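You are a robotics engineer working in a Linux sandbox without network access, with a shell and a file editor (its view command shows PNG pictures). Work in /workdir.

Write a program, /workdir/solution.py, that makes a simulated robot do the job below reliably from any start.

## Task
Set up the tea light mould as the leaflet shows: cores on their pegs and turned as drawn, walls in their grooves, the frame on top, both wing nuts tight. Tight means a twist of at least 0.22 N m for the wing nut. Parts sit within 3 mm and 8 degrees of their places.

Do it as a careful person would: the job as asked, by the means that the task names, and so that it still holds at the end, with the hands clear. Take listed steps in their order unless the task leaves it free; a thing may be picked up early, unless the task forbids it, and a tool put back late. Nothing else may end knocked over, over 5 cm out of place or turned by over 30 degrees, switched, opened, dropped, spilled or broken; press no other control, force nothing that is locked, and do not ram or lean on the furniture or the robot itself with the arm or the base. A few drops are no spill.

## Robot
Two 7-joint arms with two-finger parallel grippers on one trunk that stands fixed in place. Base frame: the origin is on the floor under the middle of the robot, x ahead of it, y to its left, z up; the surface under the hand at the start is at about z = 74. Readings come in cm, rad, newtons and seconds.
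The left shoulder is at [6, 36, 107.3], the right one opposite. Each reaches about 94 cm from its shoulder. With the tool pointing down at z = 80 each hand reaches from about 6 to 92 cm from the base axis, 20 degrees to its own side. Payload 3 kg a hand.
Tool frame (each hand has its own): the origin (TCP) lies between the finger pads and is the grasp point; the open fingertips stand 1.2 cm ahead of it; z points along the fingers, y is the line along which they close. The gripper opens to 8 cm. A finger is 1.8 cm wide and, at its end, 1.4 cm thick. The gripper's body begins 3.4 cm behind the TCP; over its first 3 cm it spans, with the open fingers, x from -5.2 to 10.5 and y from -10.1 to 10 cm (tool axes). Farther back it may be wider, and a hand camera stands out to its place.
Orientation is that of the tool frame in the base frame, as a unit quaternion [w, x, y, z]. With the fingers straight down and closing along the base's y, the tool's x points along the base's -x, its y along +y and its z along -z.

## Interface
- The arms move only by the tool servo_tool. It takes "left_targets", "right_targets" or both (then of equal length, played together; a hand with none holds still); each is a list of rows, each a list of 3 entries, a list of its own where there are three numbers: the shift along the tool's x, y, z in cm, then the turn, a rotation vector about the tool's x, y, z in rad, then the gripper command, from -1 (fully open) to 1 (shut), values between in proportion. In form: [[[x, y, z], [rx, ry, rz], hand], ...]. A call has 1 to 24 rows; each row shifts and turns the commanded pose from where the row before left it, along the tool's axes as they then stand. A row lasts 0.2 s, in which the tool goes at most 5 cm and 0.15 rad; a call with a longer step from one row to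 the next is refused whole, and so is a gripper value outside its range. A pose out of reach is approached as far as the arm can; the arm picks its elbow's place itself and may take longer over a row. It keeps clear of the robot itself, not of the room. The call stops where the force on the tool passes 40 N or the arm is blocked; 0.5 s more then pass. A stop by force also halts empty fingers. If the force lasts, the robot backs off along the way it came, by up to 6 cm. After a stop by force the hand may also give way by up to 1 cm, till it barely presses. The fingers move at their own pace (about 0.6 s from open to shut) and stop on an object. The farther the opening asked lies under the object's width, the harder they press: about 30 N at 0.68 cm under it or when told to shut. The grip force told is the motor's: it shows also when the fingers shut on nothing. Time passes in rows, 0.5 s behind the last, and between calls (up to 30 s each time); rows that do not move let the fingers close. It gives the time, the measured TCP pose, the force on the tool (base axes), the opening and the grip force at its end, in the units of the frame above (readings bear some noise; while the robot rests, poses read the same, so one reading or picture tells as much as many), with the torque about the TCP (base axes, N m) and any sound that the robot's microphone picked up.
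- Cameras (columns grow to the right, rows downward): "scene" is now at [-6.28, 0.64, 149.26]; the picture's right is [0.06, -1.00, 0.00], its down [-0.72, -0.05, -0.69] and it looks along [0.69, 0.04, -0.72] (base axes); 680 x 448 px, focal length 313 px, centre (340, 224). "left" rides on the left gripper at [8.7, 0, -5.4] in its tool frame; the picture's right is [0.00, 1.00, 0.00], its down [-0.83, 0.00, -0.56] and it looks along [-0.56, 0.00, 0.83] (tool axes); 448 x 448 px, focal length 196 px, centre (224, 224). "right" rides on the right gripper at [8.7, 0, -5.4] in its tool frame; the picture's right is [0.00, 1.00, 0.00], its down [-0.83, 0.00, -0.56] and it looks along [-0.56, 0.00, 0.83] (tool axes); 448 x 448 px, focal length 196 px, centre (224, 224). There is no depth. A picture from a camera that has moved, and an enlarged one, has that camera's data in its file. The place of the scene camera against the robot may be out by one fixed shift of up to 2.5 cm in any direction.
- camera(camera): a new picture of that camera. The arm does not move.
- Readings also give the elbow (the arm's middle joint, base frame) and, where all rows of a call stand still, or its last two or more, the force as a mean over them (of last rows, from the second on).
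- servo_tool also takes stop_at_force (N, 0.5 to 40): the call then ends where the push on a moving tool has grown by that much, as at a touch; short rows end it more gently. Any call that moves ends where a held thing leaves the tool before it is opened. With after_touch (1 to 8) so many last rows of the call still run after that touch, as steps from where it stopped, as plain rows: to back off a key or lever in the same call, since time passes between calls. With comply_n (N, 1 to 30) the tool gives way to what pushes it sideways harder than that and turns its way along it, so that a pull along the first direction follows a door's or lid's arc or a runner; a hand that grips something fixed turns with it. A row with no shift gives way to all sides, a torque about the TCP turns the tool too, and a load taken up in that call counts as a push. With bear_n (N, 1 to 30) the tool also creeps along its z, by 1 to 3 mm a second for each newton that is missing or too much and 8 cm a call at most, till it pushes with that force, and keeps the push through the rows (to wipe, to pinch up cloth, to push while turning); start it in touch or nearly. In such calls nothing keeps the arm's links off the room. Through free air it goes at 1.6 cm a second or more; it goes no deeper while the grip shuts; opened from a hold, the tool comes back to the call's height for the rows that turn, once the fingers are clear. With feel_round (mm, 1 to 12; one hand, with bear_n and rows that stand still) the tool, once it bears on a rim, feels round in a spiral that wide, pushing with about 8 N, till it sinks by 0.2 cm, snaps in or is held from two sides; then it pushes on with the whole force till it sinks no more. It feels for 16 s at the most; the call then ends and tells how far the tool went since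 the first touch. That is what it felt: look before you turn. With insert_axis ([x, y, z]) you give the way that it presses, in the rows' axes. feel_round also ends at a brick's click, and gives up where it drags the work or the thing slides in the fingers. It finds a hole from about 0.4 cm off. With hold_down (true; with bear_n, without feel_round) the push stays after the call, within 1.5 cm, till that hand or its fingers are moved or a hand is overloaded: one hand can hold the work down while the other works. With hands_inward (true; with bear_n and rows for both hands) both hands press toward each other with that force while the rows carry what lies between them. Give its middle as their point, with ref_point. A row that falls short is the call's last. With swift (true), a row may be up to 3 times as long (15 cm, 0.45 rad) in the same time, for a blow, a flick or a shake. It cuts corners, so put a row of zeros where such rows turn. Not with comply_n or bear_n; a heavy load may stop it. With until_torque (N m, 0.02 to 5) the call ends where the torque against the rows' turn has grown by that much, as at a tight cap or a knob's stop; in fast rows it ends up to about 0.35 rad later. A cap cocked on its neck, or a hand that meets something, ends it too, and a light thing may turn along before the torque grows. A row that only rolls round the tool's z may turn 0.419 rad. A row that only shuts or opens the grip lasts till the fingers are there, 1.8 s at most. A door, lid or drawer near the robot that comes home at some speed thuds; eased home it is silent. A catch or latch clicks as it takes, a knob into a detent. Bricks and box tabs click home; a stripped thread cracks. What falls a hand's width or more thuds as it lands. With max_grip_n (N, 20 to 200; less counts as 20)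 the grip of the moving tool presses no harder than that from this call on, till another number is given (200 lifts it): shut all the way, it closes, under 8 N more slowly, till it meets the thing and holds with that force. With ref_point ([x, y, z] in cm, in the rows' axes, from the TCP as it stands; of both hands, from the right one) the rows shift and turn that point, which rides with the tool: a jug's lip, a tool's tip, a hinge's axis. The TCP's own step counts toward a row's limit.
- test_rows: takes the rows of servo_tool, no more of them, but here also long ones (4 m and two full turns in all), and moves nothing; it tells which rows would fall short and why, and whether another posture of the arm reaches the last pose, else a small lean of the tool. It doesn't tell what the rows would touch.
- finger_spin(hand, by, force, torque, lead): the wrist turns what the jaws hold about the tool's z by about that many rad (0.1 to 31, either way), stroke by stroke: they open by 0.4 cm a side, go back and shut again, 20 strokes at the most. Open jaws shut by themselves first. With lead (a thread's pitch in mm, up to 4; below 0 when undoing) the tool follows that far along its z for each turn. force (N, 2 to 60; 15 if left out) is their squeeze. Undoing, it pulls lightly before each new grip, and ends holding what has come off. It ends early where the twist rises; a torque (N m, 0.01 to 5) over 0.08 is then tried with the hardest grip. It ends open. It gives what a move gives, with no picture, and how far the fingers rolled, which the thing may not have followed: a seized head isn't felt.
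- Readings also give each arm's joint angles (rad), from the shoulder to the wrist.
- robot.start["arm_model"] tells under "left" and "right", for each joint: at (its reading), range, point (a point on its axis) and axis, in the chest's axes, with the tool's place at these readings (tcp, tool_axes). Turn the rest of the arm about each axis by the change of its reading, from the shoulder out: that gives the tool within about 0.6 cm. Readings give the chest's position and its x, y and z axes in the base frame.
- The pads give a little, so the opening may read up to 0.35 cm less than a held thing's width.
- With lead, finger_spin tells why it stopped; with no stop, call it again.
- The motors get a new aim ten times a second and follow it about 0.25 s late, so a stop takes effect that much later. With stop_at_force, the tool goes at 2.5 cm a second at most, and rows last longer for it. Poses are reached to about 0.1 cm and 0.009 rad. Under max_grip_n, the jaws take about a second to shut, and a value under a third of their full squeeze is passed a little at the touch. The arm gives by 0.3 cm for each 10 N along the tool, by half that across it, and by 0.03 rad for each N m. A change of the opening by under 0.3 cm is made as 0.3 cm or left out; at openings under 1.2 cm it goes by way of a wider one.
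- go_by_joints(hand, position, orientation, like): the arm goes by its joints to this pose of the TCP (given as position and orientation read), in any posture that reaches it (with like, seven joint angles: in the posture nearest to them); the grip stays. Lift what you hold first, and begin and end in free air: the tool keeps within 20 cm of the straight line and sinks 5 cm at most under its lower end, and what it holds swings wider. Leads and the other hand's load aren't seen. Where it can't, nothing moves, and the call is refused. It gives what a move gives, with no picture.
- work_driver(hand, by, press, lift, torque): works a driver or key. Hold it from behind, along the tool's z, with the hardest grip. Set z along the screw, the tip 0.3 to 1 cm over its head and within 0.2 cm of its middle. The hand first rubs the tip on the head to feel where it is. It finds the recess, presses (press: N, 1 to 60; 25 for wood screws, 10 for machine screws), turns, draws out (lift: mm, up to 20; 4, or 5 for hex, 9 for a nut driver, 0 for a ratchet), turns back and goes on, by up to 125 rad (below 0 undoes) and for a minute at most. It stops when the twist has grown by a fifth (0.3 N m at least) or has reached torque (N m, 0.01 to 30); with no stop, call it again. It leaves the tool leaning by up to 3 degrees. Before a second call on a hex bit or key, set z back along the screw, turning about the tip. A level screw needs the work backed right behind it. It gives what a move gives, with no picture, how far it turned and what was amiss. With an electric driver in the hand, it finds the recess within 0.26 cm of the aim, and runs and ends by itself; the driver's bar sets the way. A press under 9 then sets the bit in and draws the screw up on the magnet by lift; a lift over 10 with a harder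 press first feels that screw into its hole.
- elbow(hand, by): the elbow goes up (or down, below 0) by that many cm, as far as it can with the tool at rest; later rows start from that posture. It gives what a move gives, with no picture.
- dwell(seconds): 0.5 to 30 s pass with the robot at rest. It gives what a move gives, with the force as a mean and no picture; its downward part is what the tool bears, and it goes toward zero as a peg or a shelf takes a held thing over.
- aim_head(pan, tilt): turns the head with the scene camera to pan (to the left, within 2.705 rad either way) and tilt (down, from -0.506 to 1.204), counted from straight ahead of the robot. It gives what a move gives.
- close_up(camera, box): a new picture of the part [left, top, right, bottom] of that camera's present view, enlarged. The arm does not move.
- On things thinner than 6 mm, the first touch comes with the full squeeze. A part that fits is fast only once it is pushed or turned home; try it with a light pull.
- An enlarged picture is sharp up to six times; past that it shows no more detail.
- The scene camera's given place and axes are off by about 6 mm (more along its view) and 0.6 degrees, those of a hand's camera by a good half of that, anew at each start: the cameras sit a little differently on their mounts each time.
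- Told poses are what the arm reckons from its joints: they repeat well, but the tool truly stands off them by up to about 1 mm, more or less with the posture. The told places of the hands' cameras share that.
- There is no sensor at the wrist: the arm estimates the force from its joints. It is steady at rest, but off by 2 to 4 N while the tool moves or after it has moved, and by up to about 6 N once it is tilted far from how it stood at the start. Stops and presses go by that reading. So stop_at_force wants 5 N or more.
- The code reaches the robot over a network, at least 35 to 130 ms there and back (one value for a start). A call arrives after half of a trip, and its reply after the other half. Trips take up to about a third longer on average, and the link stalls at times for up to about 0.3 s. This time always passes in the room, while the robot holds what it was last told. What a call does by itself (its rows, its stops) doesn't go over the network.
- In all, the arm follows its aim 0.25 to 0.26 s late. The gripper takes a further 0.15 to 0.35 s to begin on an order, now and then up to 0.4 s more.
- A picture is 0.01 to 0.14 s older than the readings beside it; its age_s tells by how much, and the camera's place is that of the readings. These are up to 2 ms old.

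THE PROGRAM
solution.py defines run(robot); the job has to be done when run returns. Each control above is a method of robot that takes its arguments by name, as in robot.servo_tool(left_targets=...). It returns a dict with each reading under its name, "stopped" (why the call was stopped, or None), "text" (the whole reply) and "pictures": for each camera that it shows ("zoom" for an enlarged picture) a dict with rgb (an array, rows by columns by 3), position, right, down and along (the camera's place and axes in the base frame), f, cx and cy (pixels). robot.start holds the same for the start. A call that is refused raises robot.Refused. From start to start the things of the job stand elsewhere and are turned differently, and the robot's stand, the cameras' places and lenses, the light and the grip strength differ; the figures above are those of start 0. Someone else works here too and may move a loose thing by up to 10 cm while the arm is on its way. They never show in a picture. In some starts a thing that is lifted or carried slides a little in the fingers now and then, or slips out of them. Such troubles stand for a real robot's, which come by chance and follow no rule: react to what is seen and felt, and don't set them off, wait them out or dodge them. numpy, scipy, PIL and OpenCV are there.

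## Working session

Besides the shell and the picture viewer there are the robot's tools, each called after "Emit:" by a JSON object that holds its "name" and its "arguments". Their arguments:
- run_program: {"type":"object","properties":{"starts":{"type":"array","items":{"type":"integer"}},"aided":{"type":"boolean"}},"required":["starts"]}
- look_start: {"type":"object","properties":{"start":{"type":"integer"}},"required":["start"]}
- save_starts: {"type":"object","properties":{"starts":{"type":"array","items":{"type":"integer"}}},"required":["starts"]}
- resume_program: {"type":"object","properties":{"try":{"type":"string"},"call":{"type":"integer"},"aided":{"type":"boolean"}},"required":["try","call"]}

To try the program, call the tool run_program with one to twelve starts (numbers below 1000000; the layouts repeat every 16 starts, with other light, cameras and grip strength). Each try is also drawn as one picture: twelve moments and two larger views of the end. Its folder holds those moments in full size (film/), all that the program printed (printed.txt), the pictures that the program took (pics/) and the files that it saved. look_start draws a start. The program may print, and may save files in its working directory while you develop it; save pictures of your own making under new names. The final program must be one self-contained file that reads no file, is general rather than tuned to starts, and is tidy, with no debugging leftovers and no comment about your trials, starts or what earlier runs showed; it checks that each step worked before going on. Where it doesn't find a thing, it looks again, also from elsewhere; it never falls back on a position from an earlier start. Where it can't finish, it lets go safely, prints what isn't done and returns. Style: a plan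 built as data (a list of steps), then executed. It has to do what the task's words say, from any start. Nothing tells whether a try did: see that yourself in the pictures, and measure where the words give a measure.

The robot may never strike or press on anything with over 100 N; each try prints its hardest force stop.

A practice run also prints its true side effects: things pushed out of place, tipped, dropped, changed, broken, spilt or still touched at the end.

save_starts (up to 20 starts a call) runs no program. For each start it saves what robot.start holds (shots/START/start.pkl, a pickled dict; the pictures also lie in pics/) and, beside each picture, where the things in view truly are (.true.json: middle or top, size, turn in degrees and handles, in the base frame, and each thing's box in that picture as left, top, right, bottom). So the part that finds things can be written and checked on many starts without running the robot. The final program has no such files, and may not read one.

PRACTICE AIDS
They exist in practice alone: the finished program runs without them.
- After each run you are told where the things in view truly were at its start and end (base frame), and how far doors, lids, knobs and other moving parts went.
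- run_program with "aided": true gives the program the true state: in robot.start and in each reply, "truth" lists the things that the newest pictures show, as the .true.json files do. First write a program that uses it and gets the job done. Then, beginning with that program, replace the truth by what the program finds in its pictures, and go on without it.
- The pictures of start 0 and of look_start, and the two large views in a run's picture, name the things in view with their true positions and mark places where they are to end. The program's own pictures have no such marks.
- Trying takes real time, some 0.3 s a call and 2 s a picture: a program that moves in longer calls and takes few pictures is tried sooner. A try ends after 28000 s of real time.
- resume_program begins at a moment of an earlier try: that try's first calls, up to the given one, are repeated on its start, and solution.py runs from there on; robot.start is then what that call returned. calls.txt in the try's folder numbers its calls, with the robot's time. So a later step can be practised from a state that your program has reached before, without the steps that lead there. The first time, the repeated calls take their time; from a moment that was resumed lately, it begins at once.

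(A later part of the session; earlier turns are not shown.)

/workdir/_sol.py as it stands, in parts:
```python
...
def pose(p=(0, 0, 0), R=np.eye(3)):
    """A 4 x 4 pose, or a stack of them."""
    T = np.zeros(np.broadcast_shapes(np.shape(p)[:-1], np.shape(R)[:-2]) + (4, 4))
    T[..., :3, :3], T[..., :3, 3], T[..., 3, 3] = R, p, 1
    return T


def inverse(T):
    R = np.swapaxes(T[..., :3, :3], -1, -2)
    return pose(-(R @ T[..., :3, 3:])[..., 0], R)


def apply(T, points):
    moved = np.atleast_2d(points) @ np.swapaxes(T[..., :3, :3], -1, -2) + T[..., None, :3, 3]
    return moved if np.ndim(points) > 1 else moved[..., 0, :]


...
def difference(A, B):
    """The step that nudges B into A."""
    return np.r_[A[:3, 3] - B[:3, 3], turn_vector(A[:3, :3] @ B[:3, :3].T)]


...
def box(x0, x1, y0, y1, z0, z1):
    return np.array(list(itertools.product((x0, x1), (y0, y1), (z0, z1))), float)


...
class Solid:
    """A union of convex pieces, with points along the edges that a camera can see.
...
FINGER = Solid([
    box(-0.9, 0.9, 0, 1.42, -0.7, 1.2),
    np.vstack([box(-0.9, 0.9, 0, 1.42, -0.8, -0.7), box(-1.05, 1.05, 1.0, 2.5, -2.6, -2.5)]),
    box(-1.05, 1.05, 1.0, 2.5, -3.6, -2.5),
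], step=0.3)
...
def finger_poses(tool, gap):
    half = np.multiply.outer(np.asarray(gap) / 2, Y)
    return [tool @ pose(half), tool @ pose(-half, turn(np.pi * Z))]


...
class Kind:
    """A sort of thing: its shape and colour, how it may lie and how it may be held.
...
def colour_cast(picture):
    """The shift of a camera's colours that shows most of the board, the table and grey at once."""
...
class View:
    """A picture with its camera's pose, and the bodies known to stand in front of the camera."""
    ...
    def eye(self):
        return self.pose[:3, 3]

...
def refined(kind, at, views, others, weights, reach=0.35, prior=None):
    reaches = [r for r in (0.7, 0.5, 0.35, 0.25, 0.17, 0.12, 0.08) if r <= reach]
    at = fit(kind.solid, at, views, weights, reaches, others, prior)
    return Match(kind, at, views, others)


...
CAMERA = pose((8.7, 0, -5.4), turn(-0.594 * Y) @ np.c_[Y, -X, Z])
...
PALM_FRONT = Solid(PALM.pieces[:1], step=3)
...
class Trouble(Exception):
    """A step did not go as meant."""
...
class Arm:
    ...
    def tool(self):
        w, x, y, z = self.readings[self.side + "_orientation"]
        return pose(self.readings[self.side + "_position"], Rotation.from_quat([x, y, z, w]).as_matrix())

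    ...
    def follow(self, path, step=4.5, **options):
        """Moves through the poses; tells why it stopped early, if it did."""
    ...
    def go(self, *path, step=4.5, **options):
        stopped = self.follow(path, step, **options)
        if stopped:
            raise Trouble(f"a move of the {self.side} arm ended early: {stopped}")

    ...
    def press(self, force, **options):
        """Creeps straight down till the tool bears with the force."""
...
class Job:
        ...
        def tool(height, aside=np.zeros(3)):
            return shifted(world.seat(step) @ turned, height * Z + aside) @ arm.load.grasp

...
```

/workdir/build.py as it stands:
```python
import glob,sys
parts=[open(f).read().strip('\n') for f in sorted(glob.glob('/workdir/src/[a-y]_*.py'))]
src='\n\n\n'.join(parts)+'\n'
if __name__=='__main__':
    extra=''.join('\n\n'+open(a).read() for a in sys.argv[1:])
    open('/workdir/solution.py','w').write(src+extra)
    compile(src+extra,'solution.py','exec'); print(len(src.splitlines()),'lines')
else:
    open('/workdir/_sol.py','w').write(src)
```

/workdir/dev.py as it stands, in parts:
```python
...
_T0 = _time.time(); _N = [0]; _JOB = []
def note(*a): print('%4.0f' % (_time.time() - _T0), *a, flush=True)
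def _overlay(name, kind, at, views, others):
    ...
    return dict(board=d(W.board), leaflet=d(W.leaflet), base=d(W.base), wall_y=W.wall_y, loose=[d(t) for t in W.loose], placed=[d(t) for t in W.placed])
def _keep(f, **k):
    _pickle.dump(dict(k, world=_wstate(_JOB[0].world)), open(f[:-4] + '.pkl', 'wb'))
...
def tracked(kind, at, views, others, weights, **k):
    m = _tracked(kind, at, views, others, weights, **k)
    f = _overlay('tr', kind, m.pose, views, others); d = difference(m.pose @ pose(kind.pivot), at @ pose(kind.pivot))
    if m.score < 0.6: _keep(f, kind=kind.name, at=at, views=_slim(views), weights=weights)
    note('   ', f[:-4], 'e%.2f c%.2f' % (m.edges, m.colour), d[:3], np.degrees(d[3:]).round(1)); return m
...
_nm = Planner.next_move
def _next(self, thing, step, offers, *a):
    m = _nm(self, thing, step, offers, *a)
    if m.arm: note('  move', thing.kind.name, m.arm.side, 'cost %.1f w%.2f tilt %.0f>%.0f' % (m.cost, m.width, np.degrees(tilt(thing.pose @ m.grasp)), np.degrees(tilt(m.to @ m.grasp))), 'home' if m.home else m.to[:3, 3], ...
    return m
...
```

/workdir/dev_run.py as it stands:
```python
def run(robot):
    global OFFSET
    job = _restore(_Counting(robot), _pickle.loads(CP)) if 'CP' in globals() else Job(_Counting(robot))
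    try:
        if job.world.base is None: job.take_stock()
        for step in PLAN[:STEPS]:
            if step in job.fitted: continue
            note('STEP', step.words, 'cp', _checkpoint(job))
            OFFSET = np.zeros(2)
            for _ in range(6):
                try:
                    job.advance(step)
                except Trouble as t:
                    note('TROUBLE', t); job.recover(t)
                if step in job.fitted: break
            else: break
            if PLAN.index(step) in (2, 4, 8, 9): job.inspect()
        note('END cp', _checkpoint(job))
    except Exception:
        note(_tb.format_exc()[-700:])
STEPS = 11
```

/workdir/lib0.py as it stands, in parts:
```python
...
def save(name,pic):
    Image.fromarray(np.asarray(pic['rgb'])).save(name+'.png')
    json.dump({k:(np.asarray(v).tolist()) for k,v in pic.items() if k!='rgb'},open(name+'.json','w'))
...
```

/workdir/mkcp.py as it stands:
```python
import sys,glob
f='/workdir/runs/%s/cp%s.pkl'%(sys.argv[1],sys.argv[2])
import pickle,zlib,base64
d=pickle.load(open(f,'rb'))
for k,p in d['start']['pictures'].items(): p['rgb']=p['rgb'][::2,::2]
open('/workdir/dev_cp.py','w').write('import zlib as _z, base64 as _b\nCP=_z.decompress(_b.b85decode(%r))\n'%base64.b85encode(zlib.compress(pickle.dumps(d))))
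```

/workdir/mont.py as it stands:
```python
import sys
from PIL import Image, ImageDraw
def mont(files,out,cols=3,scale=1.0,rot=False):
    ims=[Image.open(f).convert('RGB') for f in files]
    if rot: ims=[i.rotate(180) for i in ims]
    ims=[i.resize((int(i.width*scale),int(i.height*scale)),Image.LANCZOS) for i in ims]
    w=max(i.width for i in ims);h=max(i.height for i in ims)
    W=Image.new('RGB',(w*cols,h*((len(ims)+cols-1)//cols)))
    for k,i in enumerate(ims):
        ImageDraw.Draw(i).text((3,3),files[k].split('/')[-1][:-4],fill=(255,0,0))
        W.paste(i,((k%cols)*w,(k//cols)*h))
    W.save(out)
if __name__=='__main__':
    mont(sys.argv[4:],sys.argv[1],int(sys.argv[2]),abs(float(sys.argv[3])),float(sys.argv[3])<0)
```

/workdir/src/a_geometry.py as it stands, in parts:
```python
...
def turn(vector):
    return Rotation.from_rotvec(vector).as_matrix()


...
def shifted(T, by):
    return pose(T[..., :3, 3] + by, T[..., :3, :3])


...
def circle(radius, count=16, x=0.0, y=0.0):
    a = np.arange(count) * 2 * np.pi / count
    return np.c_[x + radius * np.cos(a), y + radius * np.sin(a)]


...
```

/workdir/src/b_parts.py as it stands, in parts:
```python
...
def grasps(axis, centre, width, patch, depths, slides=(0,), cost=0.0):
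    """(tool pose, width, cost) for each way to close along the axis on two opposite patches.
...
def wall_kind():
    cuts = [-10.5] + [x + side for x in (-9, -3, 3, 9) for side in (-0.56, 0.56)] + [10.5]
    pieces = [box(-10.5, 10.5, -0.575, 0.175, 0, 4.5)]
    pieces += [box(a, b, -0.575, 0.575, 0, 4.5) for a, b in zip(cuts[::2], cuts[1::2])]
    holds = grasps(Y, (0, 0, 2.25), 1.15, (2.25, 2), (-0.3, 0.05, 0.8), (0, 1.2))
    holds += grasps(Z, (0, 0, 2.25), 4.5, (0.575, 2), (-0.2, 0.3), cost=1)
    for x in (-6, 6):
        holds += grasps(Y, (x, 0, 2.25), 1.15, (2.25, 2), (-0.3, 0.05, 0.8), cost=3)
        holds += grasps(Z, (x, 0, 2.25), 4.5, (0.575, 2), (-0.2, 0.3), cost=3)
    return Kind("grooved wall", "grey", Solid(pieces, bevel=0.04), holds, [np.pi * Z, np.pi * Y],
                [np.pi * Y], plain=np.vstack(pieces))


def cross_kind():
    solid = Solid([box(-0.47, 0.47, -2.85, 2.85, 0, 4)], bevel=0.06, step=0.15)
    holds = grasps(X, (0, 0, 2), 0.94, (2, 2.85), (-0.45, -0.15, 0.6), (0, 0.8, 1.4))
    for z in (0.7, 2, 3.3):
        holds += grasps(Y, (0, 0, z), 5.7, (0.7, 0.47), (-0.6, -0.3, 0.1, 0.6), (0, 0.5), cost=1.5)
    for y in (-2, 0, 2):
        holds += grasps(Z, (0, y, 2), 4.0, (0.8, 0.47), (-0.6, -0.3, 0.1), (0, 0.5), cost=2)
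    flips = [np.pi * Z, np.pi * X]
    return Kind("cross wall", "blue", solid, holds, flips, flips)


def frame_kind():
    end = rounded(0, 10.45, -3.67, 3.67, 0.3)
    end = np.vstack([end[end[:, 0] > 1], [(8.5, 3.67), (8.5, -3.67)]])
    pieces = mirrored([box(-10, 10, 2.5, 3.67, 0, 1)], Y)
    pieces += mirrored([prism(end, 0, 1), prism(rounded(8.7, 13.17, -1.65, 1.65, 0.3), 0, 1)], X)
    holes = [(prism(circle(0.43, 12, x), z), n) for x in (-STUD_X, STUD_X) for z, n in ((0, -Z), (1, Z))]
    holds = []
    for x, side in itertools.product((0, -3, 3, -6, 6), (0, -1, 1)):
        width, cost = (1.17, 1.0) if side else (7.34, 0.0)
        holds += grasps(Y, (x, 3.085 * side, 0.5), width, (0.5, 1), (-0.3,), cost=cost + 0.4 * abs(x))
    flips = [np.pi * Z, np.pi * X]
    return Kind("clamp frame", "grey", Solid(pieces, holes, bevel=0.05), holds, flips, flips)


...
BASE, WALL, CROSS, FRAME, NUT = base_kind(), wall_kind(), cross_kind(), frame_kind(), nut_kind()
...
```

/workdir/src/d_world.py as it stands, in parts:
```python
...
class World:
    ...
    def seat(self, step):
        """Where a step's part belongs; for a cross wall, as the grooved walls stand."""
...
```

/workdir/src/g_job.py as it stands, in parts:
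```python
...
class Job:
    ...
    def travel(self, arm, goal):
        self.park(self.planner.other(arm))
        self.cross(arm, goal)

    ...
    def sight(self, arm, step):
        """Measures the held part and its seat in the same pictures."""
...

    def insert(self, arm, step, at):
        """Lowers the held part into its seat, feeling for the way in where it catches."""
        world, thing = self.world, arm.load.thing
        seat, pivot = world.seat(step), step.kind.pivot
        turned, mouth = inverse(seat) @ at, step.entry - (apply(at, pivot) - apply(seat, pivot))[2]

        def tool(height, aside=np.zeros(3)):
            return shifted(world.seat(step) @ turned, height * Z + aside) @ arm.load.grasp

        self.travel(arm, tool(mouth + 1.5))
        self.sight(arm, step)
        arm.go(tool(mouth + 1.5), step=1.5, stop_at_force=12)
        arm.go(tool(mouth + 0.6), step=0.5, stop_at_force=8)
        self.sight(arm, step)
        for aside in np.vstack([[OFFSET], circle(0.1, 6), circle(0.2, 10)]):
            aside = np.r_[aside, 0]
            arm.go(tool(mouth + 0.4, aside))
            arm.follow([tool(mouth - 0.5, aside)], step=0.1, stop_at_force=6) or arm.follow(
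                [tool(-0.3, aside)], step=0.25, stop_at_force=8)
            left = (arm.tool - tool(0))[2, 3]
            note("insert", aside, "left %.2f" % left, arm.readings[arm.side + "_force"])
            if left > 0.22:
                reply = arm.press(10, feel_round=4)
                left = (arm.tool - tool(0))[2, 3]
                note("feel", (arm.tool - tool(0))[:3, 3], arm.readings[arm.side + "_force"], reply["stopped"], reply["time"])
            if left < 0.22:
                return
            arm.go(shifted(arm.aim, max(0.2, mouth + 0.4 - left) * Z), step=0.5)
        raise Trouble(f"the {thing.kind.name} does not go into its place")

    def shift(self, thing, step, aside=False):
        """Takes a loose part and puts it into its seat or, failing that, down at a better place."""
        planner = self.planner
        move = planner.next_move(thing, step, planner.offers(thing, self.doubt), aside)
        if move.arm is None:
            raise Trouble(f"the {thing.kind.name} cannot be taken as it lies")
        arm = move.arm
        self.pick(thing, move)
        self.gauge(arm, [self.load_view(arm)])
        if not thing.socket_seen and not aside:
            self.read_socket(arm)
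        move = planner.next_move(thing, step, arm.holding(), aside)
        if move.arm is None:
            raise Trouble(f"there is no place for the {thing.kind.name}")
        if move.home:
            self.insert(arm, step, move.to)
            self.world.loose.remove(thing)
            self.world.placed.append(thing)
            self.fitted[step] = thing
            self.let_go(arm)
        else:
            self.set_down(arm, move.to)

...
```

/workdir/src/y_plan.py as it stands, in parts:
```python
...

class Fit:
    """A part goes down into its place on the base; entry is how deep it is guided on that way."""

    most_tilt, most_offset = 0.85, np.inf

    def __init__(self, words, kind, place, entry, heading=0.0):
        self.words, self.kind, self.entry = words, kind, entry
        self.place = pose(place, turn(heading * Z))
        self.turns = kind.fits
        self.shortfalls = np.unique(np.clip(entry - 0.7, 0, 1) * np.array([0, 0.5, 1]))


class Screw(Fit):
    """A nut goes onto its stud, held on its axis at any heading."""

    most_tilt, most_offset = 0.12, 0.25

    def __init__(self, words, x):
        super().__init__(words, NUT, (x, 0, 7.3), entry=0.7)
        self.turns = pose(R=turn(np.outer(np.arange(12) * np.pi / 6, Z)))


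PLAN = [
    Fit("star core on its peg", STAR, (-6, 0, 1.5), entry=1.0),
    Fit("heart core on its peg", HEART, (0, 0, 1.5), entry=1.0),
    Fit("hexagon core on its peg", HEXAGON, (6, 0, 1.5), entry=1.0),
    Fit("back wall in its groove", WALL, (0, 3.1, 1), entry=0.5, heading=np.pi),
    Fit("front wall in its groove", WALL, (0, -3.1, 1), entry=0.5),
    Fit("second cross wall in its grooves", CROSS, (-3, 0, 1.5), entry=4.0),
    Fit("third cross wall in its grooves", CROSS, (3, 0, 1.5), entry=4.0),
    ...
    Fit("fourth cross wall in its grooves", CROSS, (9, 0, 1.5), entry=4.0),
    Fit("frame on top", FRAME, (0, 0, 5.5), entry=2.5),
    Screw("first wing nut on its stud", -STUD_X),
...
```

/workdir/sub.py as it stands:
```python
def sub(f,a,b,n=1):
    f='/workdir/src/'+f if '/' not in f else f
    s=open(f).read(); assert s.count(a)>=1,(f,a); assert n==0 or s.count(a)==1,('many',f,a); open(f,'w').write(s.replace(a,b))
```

```bash
cd /workdir && awk '/STEP back wall/{f=1} f' runs/023_start4/printed.txt | cut -c1-150 | head -90; grep -c gbj runs/023_start*/printed.txt
```

```text
 373 STEP back wall in its groove cp 206
 383     o033_loc_grooved e0.88 c0.88 [67.33 27.43 77.18] moved [ 0.24 -0.04  0.2 ] up [ 0.01 -0.01  1.  ] off level 0.25
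 383   move grooved wall left cost 1.2 w1.15 tilt 1>0 home grasp [0.  0.  4.8]
 387     o034_tr_grooved e0.89 c0.98 [-0.08  0.14 -0.  ] [-0.  -0.  -0.2]
 390   gap 1.14 32.9 [1.2, 0.9, -1.1]
 392     o035_tr_grooved e0.85 c0.97 [-0.09  0.03 -0.15] [-0.1 -0.1 -0. ]
 392   move grooved wall left cost 0.0 w1.14 tilt 1>0 home grasp [-0.09  0.02  4.95]
 398     o036_tr_grooved e0.89 c0.97 [ 0.01 -0.03 -0.02] [-0.3  0.1  0.1]
 398     o037_tr_mould e0.90 c0.93 [-0.19  0.11 -0.04] [ 0.  -0.1 -0.5]
 401     o038_tr_grooved e0.88 c0.97 [0.01 0.05 0.05] [0.1 0.1 0.1]
 401     o039_tr_mould e0.95 c0.95 [ 0.01 -0.06 -0.01] [-0. -0.  0.]
 407 insert [0. 0. 0.] left 0.03 [0.8, -0.1, 5.6]
 410 STEP front wall in its groove cp 233
 417     o040_loc_grooved e0.21 c0.00 [66.79 25.83 77.13] moved [-2.27 -1.42  0.16] up [ 0.03 -0.03  1.  ] off level 0.45
 417 TROUBLE the grooved wall is not where it was
 449 parts cros(68.5,18.5) cros(55.1,34.0) cros(59.0,-17.2) cros(79.9,-15.0) clam(48.4,8.0) groo(47.1,-27.7) wing(63.3,-14.6) wing(68.1,38.8)
 466     o041_loc_grooved e0.89 c0.82 [ 47.16 -27.53  77.05] moved [0.09 0.22 0.01] up [-0. -0. -1.] off level 0.01
 467   move grooved wall right cost 2.2 w1.15 tilt 0>0 home grasp [ 0.   0.  -0.3]
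 469     o042_tr_grooved e0.89 c0.95 [-0.03 -0.03 -0.  ] [-0. -0. -0.]
 472   gap 1.14 33.4 [0.5, -0.8, 1.6]
 474     o043_tr_grooved e0.82 c0.97 [ 0.09 -0.07  0.09] [-1.1  0.8  0.4]
 474   move grooved wall right cost 1.4 w1.14 tilt 0>1 home grasp [ 0.02 -0.12 -0.21]
 479     o044_tr_grooved e0.89 c0.97 [ 0.04  0.03 -0.07] [1.2 0.3 0.2]
 480     o045_tr_mould e0.92 c0.95 [ 0.19 -0.05 -0.  ] [-0.   0.   0.4]
 484     o046_tr_grooved e0.88 c0.97 [0.   0.02 0.03] [-0. -0.  0.]
 484     o047_tr_mould e0.84 c0.69 [-0.    0.06  0.  ] [-0.  -0.   0.1]
 490 insert [0. 0. 0.] left 0.02 [-1.6, -1.7, 7.3]
 498     o048_tr_mould e0.80 c0.94 [-0.02 -0.05 -0.04] [ 0.1  0.  -0. ]
 498   inspect star core on i e0.88 [-0.05  0.04 -0.04] 0.10
 498   inspect heart core on  e0.84 [-0.02 -0.03 -0.02] 0.06
 499   inspect hexagon core o e0.82 [-0.   -0.01 -0.02] 0.04
 499   inspect back wall in i e0.90 [ 0.02  0.02 -0.04] 0.06
 499   inspect front wall in  e0.89 [ 0.    0.06 -0.05] 0.09
 499 STEP second cross wall in its grooves cp 278
 511     o049_loc_cross e0.78 c0.84 [68.67 18.42 76.65] moved [ 0.13 -0.05 -0.08] up [-0.  0.  1.] off level 0.16
 513   move cross wall left cost 1.3 w0.94 tilt 0>0 home grasp [0.   0.   4.45]
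 515     o050_tr_cross e0.75 c0.94 [-0.    0.07  0.  ] [0. 0. 0.]
 519   gap 0.87 33.9 [0.0, 0.2, 1.4]
 521     o051_tr_cross e0.76 c0.86 [-0.06  0.11  0.17] [-1.  -0.   0.1]
 521   move cross wall left cost 0.5 w0.87 tilt 0>1 home grasp [-0.04 -0.16  4.28]
 527     o052_tr_cross e0.77 c0.82 [-0.16 -0.02 -0.07] [-0.2  2.7  0.1]
 527     o053_tr_mould e0.91 c0.95 [-0.23  0.01  0.01] [ 0.  -0.1 -0.6]
 530     o054_tr_cross e0.76 c0.82 [-0.06  0.02 -0.  ] [-0.  -0.  -0.3]
 530     o055_tr_mould e0.90 c0.95 [-0.    0.01 -0.  ] [ 0. -0.  0.]
 535 insert [0. 0. 0.] left 4.05 [1.1, 0.5, 0.8]
 568   STOP servo_tool stopped in row 5 (left hand): it sank and bears again, or is held from two sides; the comm
 568 feel [ 0.43 -0.17  0.33] [-0.1, 1.0, 1.7] stopped in row 5 (left hand): it sank and bears again, or is held from two sides; the commanded pose is
 578 insert [0.1 0.  0. ] left 0.34 [1.0, 0.4, -0.5]
 609 feel [ 0.69 -0.13  0.06] [1.3, 2.1, 6.1] None 634.4
 612 STEP third cross wall in its grooves cp 311
 622     o056_loc_cross e0.79 c0.96 [ 58.98 -17.23  76.68] moved [ 0.01  0.01 -0.12] up [-0. -0.  1.] off level 0.13
 623   move cross wall right cost 1.8 w0.94 tilt 0>0 home grasp [0.   0.   4.45]
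 625     o057_tr_cross e0.71 c0.95 [ 0.04 -0.02  0.  ] [-0.   0.   0.3]
 627   gap 0.91 34.7 [0.2, 0.1, 1.4]
 630     o058_tr_cross e0.77 c0.82 [ 0.15 -0.17  0.09] [-1.6  1.2 -0.3]
 630   move cross wall right cost 0.9 w0.91 tilt 0>2 home grasp [-0.18  0.14  4.36]
 636     o059_tr_cross e0.79 c0.83 [-0.06  0.11  0.08] [ 0.1  0.5 -0.2]
 636     o060_tr_mould e0.91 c0.96 [-0.04 -0.02 -0.  ] [-0.  -0.   0.9]
 638     o061_tr_cross e0.79 c0.82 [-0.01  0.04 -0.01] [ 0.  -0.1 -0. ]
 638     o062_tr_mould e0.88 c0.95 [0.02 0.04 0.  ] [-0.  -0.  -0.1]
 645 insert [0. 0. 0.] left 0.21 [1.8, 0.0, 0.3]
 646 STEP first cross wall in its grooves cp 338
 655     o063_loc_cross e0.76 c0.84 [55.21 34.03 76.8 ] moved [ 0.11  0.06 -0.  ] up [ 0. -0.  1.] off level 0.00
 656   move cross wall left cost 4.3 w0.94 tilt 0>0 home grasp [ 0.   -1.4   4.15]
 661     o064_tr_cross e0.71 c0.86 [ 0.02 -0.06 -0.  ] [-0.   0.1  0.5]
 664   gap 0.91 34.5 [0.9, 0.0, 0.2]
 666     o065_tr_cross e0.85 c0.85 [-0.04 -0.2   0.1 ] [-1.4  1.2 -0.3]
 669   move cross wall left cost 9.4 w0.91 tilt 0>2 [53.18 35.23 74.8 ] grasp [ 0.05 -1.54  4.09]
 678     o066_tr_cross e0.81 c0.85 [0.06 0.08 0.03] [ 0.   0.1 -0.2]
 689     o067_loc_cross e0.87 c0.97 [53.12 34.98 76.77] moved [-0.06 -0.25 -0.03] up [ 0. -0.  1.] off level 0.04
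 690   move cross wall left cost 4.3 w0.94 tilt 0>0 home grasp [ 0.   -1.4   4.15]
 694     o068_tr_cross e0.74 c0.93 [ 0.02  0.04 -0.  ] [-0.  -0.   0.2]
 697   gap 0.91 34.0 [-0.2, 1.4, 0.0]
 699     o069_tr_cross e0.82 c0.85 [0.03 0.17 0.13] [ 1.9 -0.1 -0.2]
 699   move cross wall left cost 6.0 w0.91 tilt 0>2 home grasp [-0.02 -1.5   4.07]
 704     o070_tr_cross e0.78 c0.84 [0.08 0.06 0.01] [-0.2 -0.1  0.3]
 704     o071_tr_mould e0.70 c0.94 [-0.64  0.06 -0.02] [-0.1  0.1 -3.1]
 707     o072_tr_cross e0.79 c0.84 [ 0.01 -0.01  0.  ] [ 0.1 -0.3 -0.1]
 707     o073_tr_mould e0.70 c0.93 [-0.06 -0.   -0.01] [-0.   0.1 -0.2]
 710 insert [0. 0. 0.] left 3.61 [-0.6, -0.6, 0.2]
 730   STOP servo_tool stopped in row 5 (left hand): it sank and bears again, or is held from two sides; the comm
 730 feel [ 0.4  -0.09 -0.23] [0.6, 0.1, 0.1] stopped in row 5 (left hand): it sank and bears again, or is held from two sides; the commanded pose is 
 733 STEP fourth cross wall in its grooves cp 390
 744     o074_loc_cross e0.82 c0.79 [ 80.05 -15.06  76.35] moved [ 0.18 -0.09 -0.4 ] up [-0.08  0.18  0.98] off level 0.99
 744   move cross wall right cost 5.2 w0.94 tilt 7>15 home grasp [0.   1.43 4.23]
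 747     o075_tr_cross e0.70 c0.96 [ 0.02 -0.07  0.  ] [-0.   0.  -0.3]
 750   gap 0.91 34.4 [0.2, 1.0, 0.3]
 752     o076_tr_cross e0.70 c0.91 [-0.01  0.04  0.15] [-0.4  0.2 -0.1]
 752   move cross wall right cost 3.6 w0.91 tilt 7>15 home grasp [-0.03  1.37  4.08]
 763   gbj right [-0.1   0.93  0.85  1.53 -0.55  1.21 -2.29] [ 0.34  0.72  0.25  1.56 -0.05  1.11 -2.57] [ 0.36  0.72  0.22  1.56 -0.02  1.11 -2.59]
runs/023_start1/printed.txt:1
runs/023_start4/printed.txt:4
```

```bash
cd /workdir && R=runs/023_start4; ls $R/pics | sed -n '1,400p' | tr '\n' ' ' | tail -c 900; python3 mont.py pics/a.png 1 1.0 $R/o055_tr_mould.jpg $R/o062_tr_mould.jpg $R/o073_tr_mould.jpg
```

```text
zoom.png 369_zoom.json 369_zoom.png 370_zoom.json 370_zoom.png 373_zoom.json 373_zoom.png 374_zoom.json 374_zoom.png 383_zoom.json 383_zoom.png 387_zoom.json 387_zoom.png 391_zoom.json 391_zoom.png 397_zoom.json 397_zoom.png 402_zoom.json 402_zoom.png 408_zoom.json 408_zoom.png 411_zoom.json 411_zoom.png 414_zoom.json 414_zoom.png 420_zoom.json 420_zoom.png 422_zoom.json 422_zoom.png 423_zoom.json 423_zoom.png 427_zoom.json 427_zoom.png 428_zoom.json 428_zoom.png 439_zoom.json 439_zoom.png 442_zoom.json 442_zoom.png 445_zoom.json 445_zoom.png 451_zoom.json 451_zoom.png 455_zoom.json 455_zoom.png 456_zoom.json 456_zoom.png 459_zoom.json 459_zoom.png 460_zoom.json 460_zoom.png 468_zoom.json 468_zoom.png 472_zoom.json 472_zoom.png 474_zoom.json 474_zoom.png 476_zoom.json 476_zoom.png 481_zoom.json 481_zoom.png 487_zoom.json 487_zoom.png 489_zoom.json 489_zoom.png 490_zoom.json 490_zoom.png 
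```

View /workdir/pics/a.png

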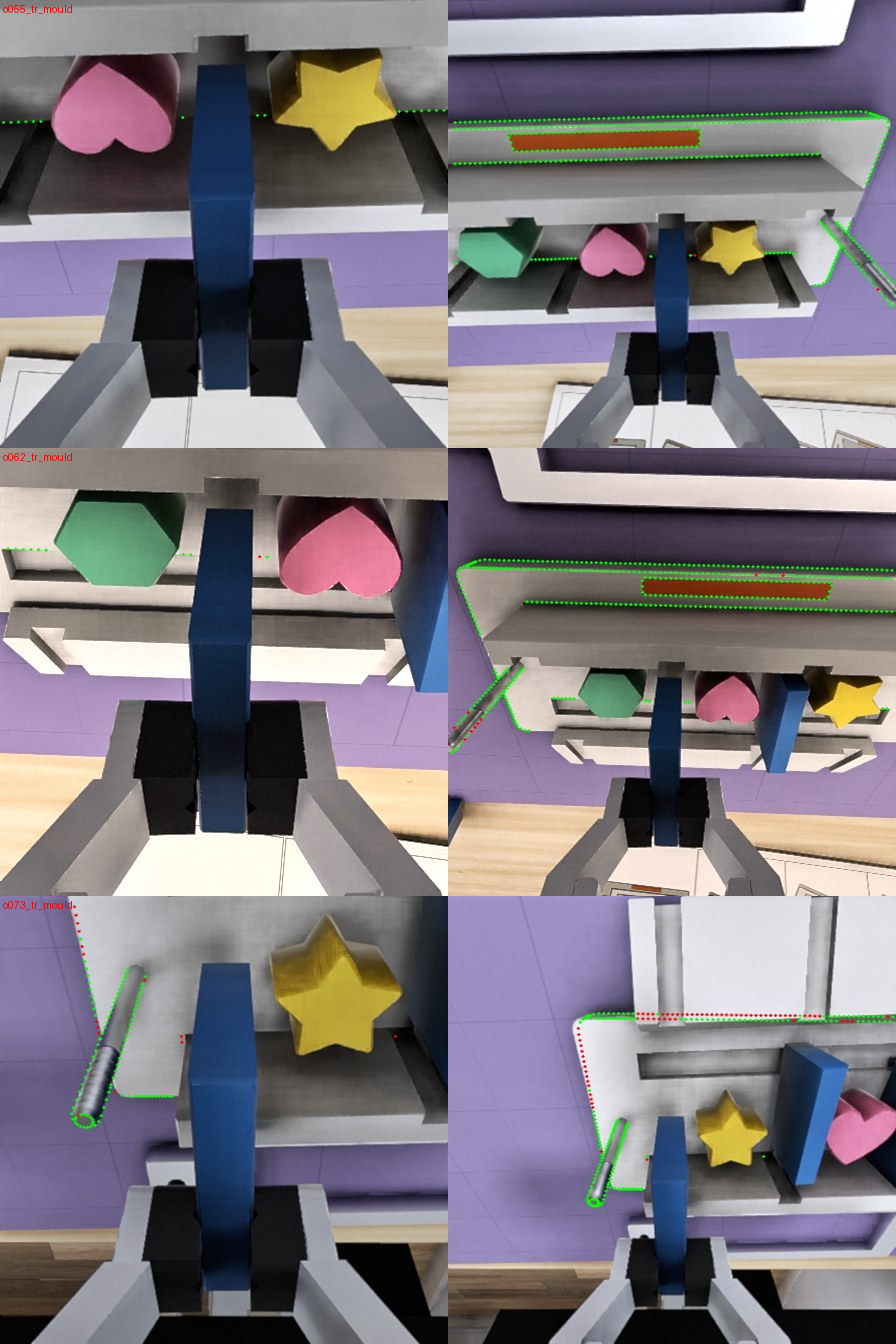

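```bash
cd /workdir && R=runs/023_start4; python3 mont.py pics/a.png 3 0.95 $R/o051_tr_cross.jpg $R/o052_tr_cross.jpg $R/o054_tr_cross.jpg $R/o043_tr_grooved.jpg $R/o044_tr_grooved.jpg $R/o084_tr_clamp.jpg; head -c 700 shots/101/pics/*scene.true.json
```

```text
{"time_s": 0.0, "things": [{"name": "mould base", "centre": [65.6, 0.0, 78.8], "size": [27.0, 10.8, 8.0], "yaw": -90.0, "tilt": 0, "foot_top_z": [74.8, 82.8], "box": [293, 194, 367, 221]}, {"name": "star core", "centre": [77.1, -7.8, 76.1], "size": [3.3, 3.2, 2.7], "yaw": -111.0, "tilt": 0, "foot_top_z": [74.8, 77.5], "box": [345, 183, 353, 193]}, {"name": "heart core", "centre": [74.6, 8.0, 76.1], "size": [3.3, 3.2, 2.7], "yaw": 1.0, "tilt": 0, "foot_top_z": [74.8, 77.5], "box": [306, 187, 314, 198]}, {"name": "hexagon core", "centre": [69.0, -37.9, 76.1], "size": [3.3, 2.9, 2.7], "yaw": 145.0, "tilt": 0, "foot_top_z": [74.8, 77.5], "box": [422, 196, 432, 206]}, {"name": "grooved wall", "ce
```

View /workdir/pics/a.png

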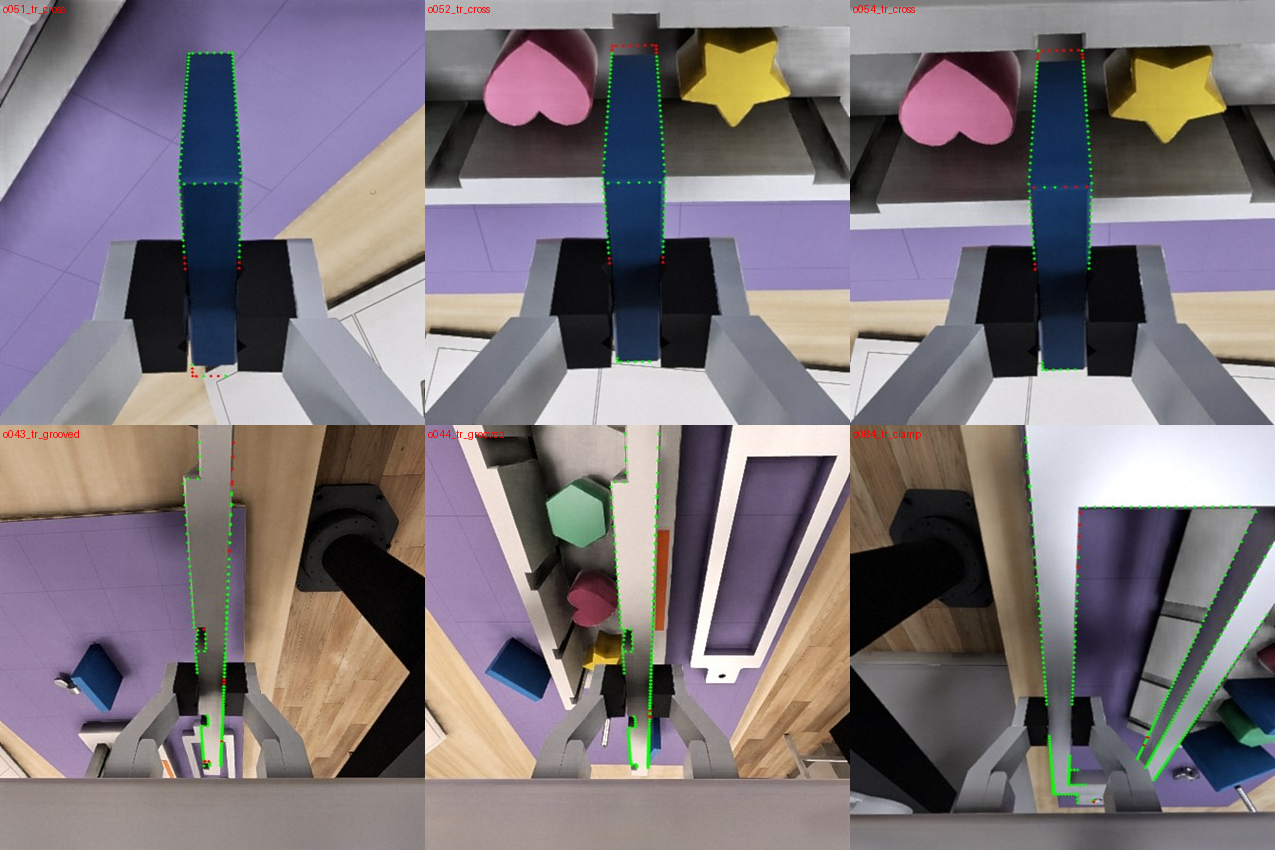

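```bash
cd /workdir && python3 - <<'E'
import json
for t in json.load(open(__import__('glob').glob('shots/101/pics/*scene.true.json')[0]))['things']: print(t['name'],t['size'],end='; ')
E
echo; cat > t_g.py <<'E'
import build, pickle, numpy as np, glob, json, sys
from _sol import *
from PIL import Image
np.set_printoptions(precision=2,suppress=True,linewidth=200)
R='runs/023_start4'
cp=pickle.load(open(R+'/cp278.pkl','rb'))
def load(f,i):
    j=json.load(open(f[:-4]+'.json')); j['rgb']=np.array(Image.open(f).convert('RGB')); return j
for f in sorted(glob.glob(R+'/pics/*zoom.png'))[45:]:
    j=load(f,0); a=j['rgb'].astype(int); b=((a[...,2]>a[...,0]*1.8)&(a[...,2]>40))[:,170:280].mean()
    if b>0.25: print(f[-12:],'%.2f'%b,np.array(j['position']),j['f'],end=' | ')
print(j.keys())
E
python3 t_g.py
```

```text
mould base [27.0, 10.8, 8.0]; star core [3.3, 3.2, 2.7]; heart core [3.3, 3.2, 2.7]; hexagon core [3.3, 2.9, 2.7]; grooved wall [21.0, 1.2, 4.5]; grooved wall [21.0, 1.2, 4.5]; cross wall [1.0, 5.7, 4.0]; cross wall [1.0, 5.7, 4.0]; cross wall [1.0, 5.7, 4.0]; cross wall [1.0, 5.7, 4.0]; clamp frame [26.4, 7.4, 1.0]; wing nut [3.8, 1.5, 2.1]; wing nut [3.8, 1.5, 2.1]; work board [82.0, 34.0, 0.8]; 
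324_zoom.png 0.29 [68.61 26.9  89.1 ] 545.7 | 326_zoom.png 0.31 [63.55 25.4  88.53] 636.7 | 332_zoom.png 0.35 [63.55 25.41 90.07] 523.0 | 335_zoom.png 0.31 [51.92 11.31 91.61] 513.8 | 339_zoom.png 0.31 [51.55 11.38 90.28] 516.8 | 360_zoom.png 0.30 [ 60.6  -25.63  88.62] 681.1 | 366_zoom.png 0.25 [ 60.73 -25.67  90.13] 574.3 | 369_zoom.png 0.28 [51.83  5.69 91.41] 566.9 | 373_zoom.png 0.27 [51.76  5.37 90.3 ] 563.2 | 387_zoom.png 0.28 [55.09 42.34 89.1 ] 542.4 | 391_zoom.png 0.33 [53.16 27.2  88.31] 589.7 | 397_zoom.png 0.35 [53.24 27.06 89.78] 482.8 | 402_zoom.png 0.38 [53.31 42.6  89.43] 474.9 | 414_zoom.png 0.33 [53.08 42.28 88.28] 589.7 | 420_zoom.png 0.38 [53.09 42.34 89.76] 482.8 | 422_zoom.png 0.34 [67.26 18.03 90.95] 474.9 | 427_zoom.png 0.34 [67.01 17.62 90.01] 472.4 | 439_zoom.png 0.26 [ 72.14 -18.04  89.23] 589.7 | 445_zoom.png 0.28 [ 71.18 -10.2   87.42] 697.3 | 455_zoom.png 0.29 [70.62 -0.07 88.91] 585.8 | 459_zoom.png 0.29 [70.92  0.53 88.16] 581.9 | dict_keys(['position', 'right', 'down', 'along', 'f', 'cx', 'cy', 'age_s', 'rgb'])
```

```bash
cd /workdir && cat > t_g.py <<'E'
import build, pickle, numpy as np, glob, json, sys
from _sol import *
from PIL import Image
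np.set_printoptions(precision=2,suppress=True,linewidth=200)
R='runs/023_start4'
cp=pickle.load(open(R+'/cp278.pkl','rb'))
def view(n,i):
    f=R+'/pics/%d_zoom.png'%n; j=json.load(open(f[:-4]+'.json')); j['rgb']=np.array(Image.open(f).convert('RGB'))
    v=View(j,colour_cast(cp['start']['pictures'][('left','right')[i]]),cp['arms'][i][0]); v.tool=v.told@inverse(CAMERA)
    v.bodies=[(PALM_FRONT,v.tool)]+[(FINGER,T) for T in finger_poses(v.tool,0.91)]; return v
V=[(view(332,0),0,0.45),(view(366,1),0,0.45),(view(397,0),1.4,0.15),(view(420,0),1.4,0.15)]
for t,b in ((0.94,0.06),(0.96,0.06),(0.98,0.06),(0.96,0.03),(0.98,0.03),(1.0,0.06)):
    K=Kind('c','blue',Solid([box(-t/2,t/2,-2.85,2.85,0,4)],bevel=b,step=0.15),movable=False); out=[]
    for v,dx,dz in V:
        at=v.tool@pose((dx,0,dz+4),np.c_[Y,X,-Z]); Rr=np.kron(np.eye(2),v.tool[:3,:3])
        w=Rr@np.diag(1/np.array([0.15,0.04,0.15,0.01,0.05,0.01])**2)@Rr.T
        m=refined(K,at,[v],(),w,0.17); c=apply(inverse(v.tool),apply(m.pose,K.pivot))-(dx,0,dz+2)
        out.append('e%.2f %s p%.1f'%(m.edges,c,np.degrees(difference(inverse(v.tool)@m.pose,inverse(v.tool)@at)[4])))
    print(t,b,*out)
im=[]
for v,dx,dz in V[:3]: im.append(cv2.resize(v.rgb[20:420,150:300].astype(np.uint8),None,fx=2.4,fy=2.4,interpolation=cv2.INTER_CUBIC))
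Image.fromarray((np.clip(np.hstack(im)/255.,0,1)**0.6*255).astype(np.uint8)).save('pics/a.png')
E
python3 t_g.py
```

```text
0.94 0.06 e0.76 [ 0.19 -0.01 -0.16] p-0.6 e0.64 [ 0.07 -0.01  0.06] p0.5 e0.84 [ 0.28  0.01 -0.14] p1.7 e0.82 [ 0.21  0.   -0.15] p2.0
0.96 0.06 e0.81 [ 0.15 -0.02 -0.09] p-0.3 e0.74 [ 0.07 -0.01  0.06] p0.5 e0.83 [ 0.18  0.01 -0.07] p1.1 e0.83 [ 0.13  0.   -0.09] p1.6
0.98 0.06 e0.86 [ 0.07 -0.02  0.05] p0.5 e0.82 [ 0.07 -0.01  0.06] p0.5 e0.88 [ 0.08  0.01 -0.  ] p0.4 e0.88 [-0.   -0.   -0.01] p0.8
0.96 0.03 e0.81 [ 0.12 -0.01 -0.07] p-0.3 e0.74 [ 0.12 -0.01 -0.06] p-0.3 e0.85 [ 0.2   0.01 -0.06] p1.3 e0.83 [ 0.12  0.   -0.08] p1.7
0.98 0.03 e0.84 [ 0.08 -0.02 -0.01] p-0.1 e0.81 [ 0.03 -0.01  0.09] p0.5 e0.87 [0.06 0.01 0.02] p0.4 e0.85 [ 0.02  0.   -0.01] p1.1
1.0 0.06 e0.88 [ 0.03 -0.02  0.09] p0.5 e0.85 [ 0.05 -0.    0.08] p0.4 e0.89 [0.05 0.01 0.03] p0.2 e0.91 [-0.04 -0.    0.03] p0.6
```

View /workdir/pics/a.png

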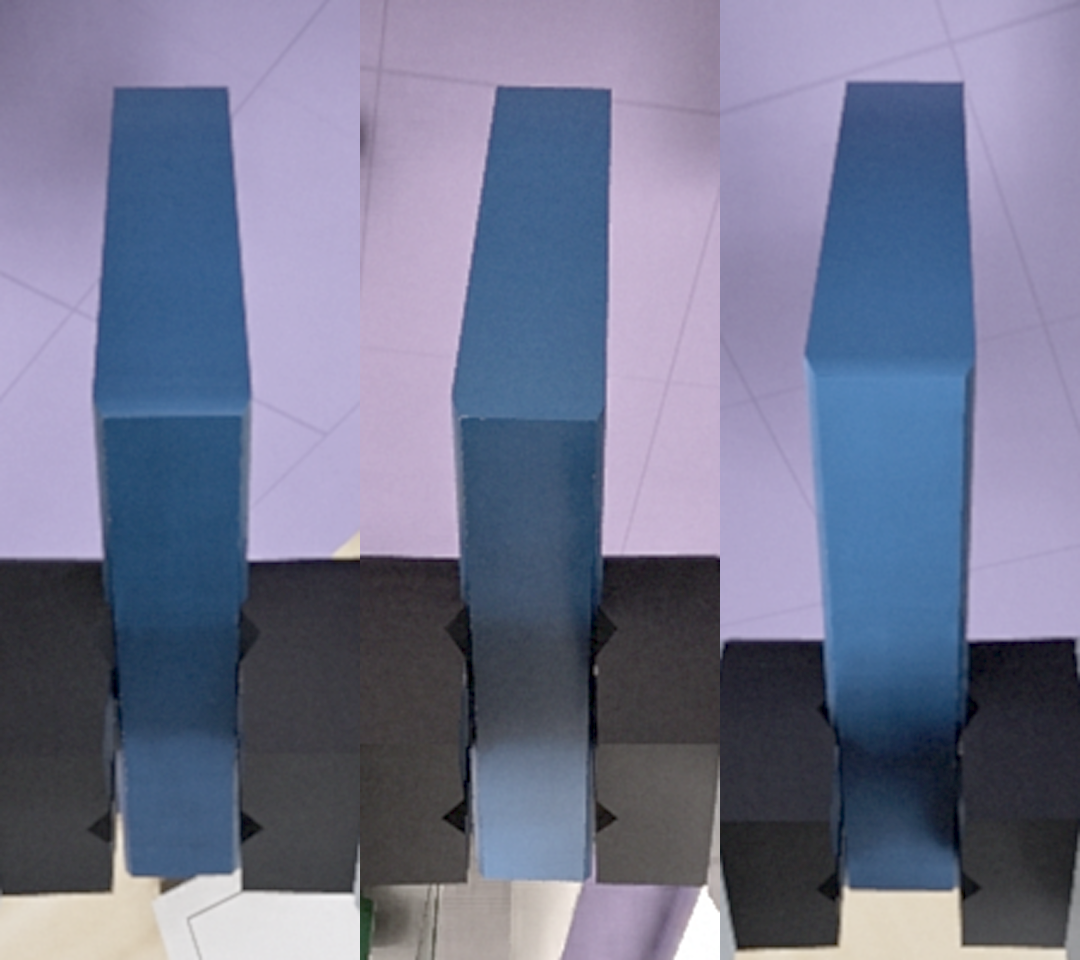

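```bash
cd /workdir && python3 - <<'E'
from sub import sub
sub('b_parts.py','''box(-0.47, 0.47, -2.85, 2.85, 0, 4)], bevel=0.06, step=0.15)
    holds = grasps(X, (0, 0, 2), 0.94,''','''box(-0.5, 0.5, -2.85, 2.85, 0, 4)], bevel=0.06, step=0.15)
    holds = grasps(X, (0, 0, 2), 1.0,''')
s=open('src/b_parts.py').read()
s=s.replace('(0.7, 0.47)','(0.7, 0.5)').replace('(0.8, 0.47)','(0.8, 0.5)').replace('0.575','0.6').replace('0.175','0.2').replace('1.15, (2.25','1.2, (2.25').replace('(-0.56, 0.56)','(-0.575, 0.575)')
s=s.replace('3.67','3.7').replace('10.45','10.5').replace('13.17','13.2').replace('(1.17, 1.0) if side else (7.34','(1.2, 1.0) if side else (7.4').replace('3.085','3.1')
open('src/b_parts.py','w').write(s)
sub('d_world.py','0.175','0.2')
s=open('src/g_job.py').read()
a=s.index('    def insert(self'); b=s.index('    def shift(self')
s=s[:a]+'''    def insert(self, arm, step, at):
        """Lowers the held part into its seat; where it catches, it feels or tries for the way in."""
        world, kind, mouth = self.world, step.kind, step.entry
        short = (at - world.seat(step))[2] @ np.r_[kind.pivot, 1]
        turned = inverse(world.seat(step)) @ shifted(at, -short * Z)
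        bottom = short if short > 0.1 else -0.3

        def tool(height, x=0.0, y=0.0, lean=0.0):
            return world.seat(step) @ pose((x, y, height), turn(lean * X)) @ turned @ arm.load.grasp

        def left():
            return (arm.tool - tool(short))[2, 3]

        self.travel(arm, tool(mouth + 1.6))
        self.sight(arm, step)
        arm.go(tool(mouth + 1.6), step=1.5, stop_at_force=12)
        for x, y in step.trials:
            arm.go(tool(mouth + 0.8), step=0.5, stop_at_force=8)
            self.sight(arm, step)
            way = [tool(mouth + height, x, y + aside, lean) for height, aside, lean in step.way_in]
            arm.go(way[0], step=0.5)
            if not arm.follow(way[1:], step=0.1, stop_at_force=6):
                arm.follow([tool(bottom, x, y)], step=0.25, stop_at_force=8)
            note("insert", x, y, "left %.2f" % left(), arm.readings[arm.side + "_force"])
            if left() > 0.22 and step.feel_round:
                reply = arm.press(10, feel_round=step.feel_round)
                note("feel", (arm.tool - tool(short))[:3, 3], arm.readings[arm.side + "_force"], reply["time"])
            if left() < 0.22:
                return
            arm.go(shifted(arm.aim, max(0.2, mouth + 0.8 - short - left()) * Z), step=0.5)
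        raise Trouble(f"the {kind.name} does not go into its place")

'''+s[b:]
open('src/g_job.py','w').write(s)
s=open('src/y_plan.py').read()
a=s.index('class Fit'); b=s.index('class Screw')
s=s[:a]+'''class Fit:
    """A part goes down into its place on the base; entry is how deep it is guided on that way.

    way_in holds (height over the entry, shift along y, lean about x), and trials the offsets at which
    that way is tried. shortfalls are the heights over its seat from which the part may slide home.
    """

    most_tilt, most_offset, feel_round = 0.85, np.inf, 4
    way_in = [(0.4, 0, 0), (-0.4, 0, 0)]
    trials = [(0, 0), *circle(0.15, 5)]

    def __init__(self, words, kind, place, entry, heading=0.0, shortfalls=(0,)):
        self.words, self.kind, self.entry, self.shortfalls = words, kind, entry, shortfalls
        self.place = pose(place, turn(heading * Z))
        self.turns = kind.fits


class Slide(Fit):
    """A cross wall enters its grooves one corner after the other, since the long walls tip easily."""

    feel_round = None
    way_in = [(0.8, 0.16, 0.13), (0, 0.16, 0.13), (0, -0.16, 0.13), (-0.45, -0.16, 0), (-0.5, 0, 0)]
    trials = [(0, 0), (0.1, 0), (-0.1, 0), (0, 0.2), (0, -0.2), (0.2, 0), (-0.2, 0)]

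    def __init__(self, words, x):
        super().__init__(words, CROSS, (x, 0, 1.5), entry=4.0, shortfalls=(1.2, 1.6, 2.0))


'''+s[b:]
import re
s=re.sub(r'Fit\(("\w+ cross wall in its grooves"), CROSS, \((-?\d), 0, 1.5\), entry=4.0\)',r'Slide(\1, \2)',s)
s=s.replace('1.5), entry=1.0)','1.5), entry=1.0, shortfalls=(0, 0.15, 0.3))').replace('entry=2.5)','entry=2.5, shortfalls=(0, 0.5, 1.0))')
open('src/y_plan.py','w').write(s)
s=open('dev.py').read()
s=s.replace("def note(*a): print('%4.0f' % (_time.time() - _T0), *a, flush=True)","_LOG = open('log.txt', 'w')\ndef note(*a): print('%4.0f' % (_time.time() - _T0), *a, flush=True, file=_LOG)")
s=s.replace("    if m.score < 0.6: _keep(f,","    _keep(f,")
s=s.replace("def _next(self, thing, step, offers, *a):\n    m = _nm(self, thing, step, offers, *a)","def _next(self, thing, step, offers, *a, **k):\n    m = _nm(self, thing, step, offers, *a, **k)")
open('dev.py','w').write(s)
E
sed -i 's/if PLAN.index(step) in (2, 4, 8, 9): job.inspect()/job.inspect()/; /OFFSET/d' dev_run.py
python3 mkcp.py 023_start4 278; python3 build.py dev.py dev_cp.py dev_run.py; grep parts runs/023_start4/printed.txt | head -3; sed -n 276,280p runs/023_start4/calls.txt; grep -c . runs/023_start4/calls.txt
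```

```text
1947 lines
  26 parts star(70.1,-30.1) hear(77.2,15.6) hexa(42.1,-7.4) cros(69.0,17.9) cros(59.5,-18.3) cros(55.4,33.9) cros(80.4,-15.6) clam(49.1,7.6) groo(67.3,27.4) groo(47.6,-27.9) wing(68.8,9.1) wing(63.6,-15.1)
  76 parts star(69.4,-29.4) hear(76.2,16.1) hexa(41.4,-7.4) cros(68.5,18.5) cros(55.1,34.0) cros(59.0,-17.2) cros(79.9,-15.0) clam(48.4,8.0) groo(67.1,27.5) groo(69.1,27.2) wing(68.2,9.7) wing(63.3,-14.6)
 449 parts cros(68.5,18.5) cros(55.1,34.0) cros(59.0,-17.2) cros(79.9,-15.0) clam(48.4,8.0) groo(47.1,-27.7) wing(63.3,-14.6) wing(68.1,38.8)
276 546.6 s close_up
277 550.5 s servo_tool
278 550.6 s close_up
279 558.6 s servo_tool
280 559.4 s servo_tool
444
```

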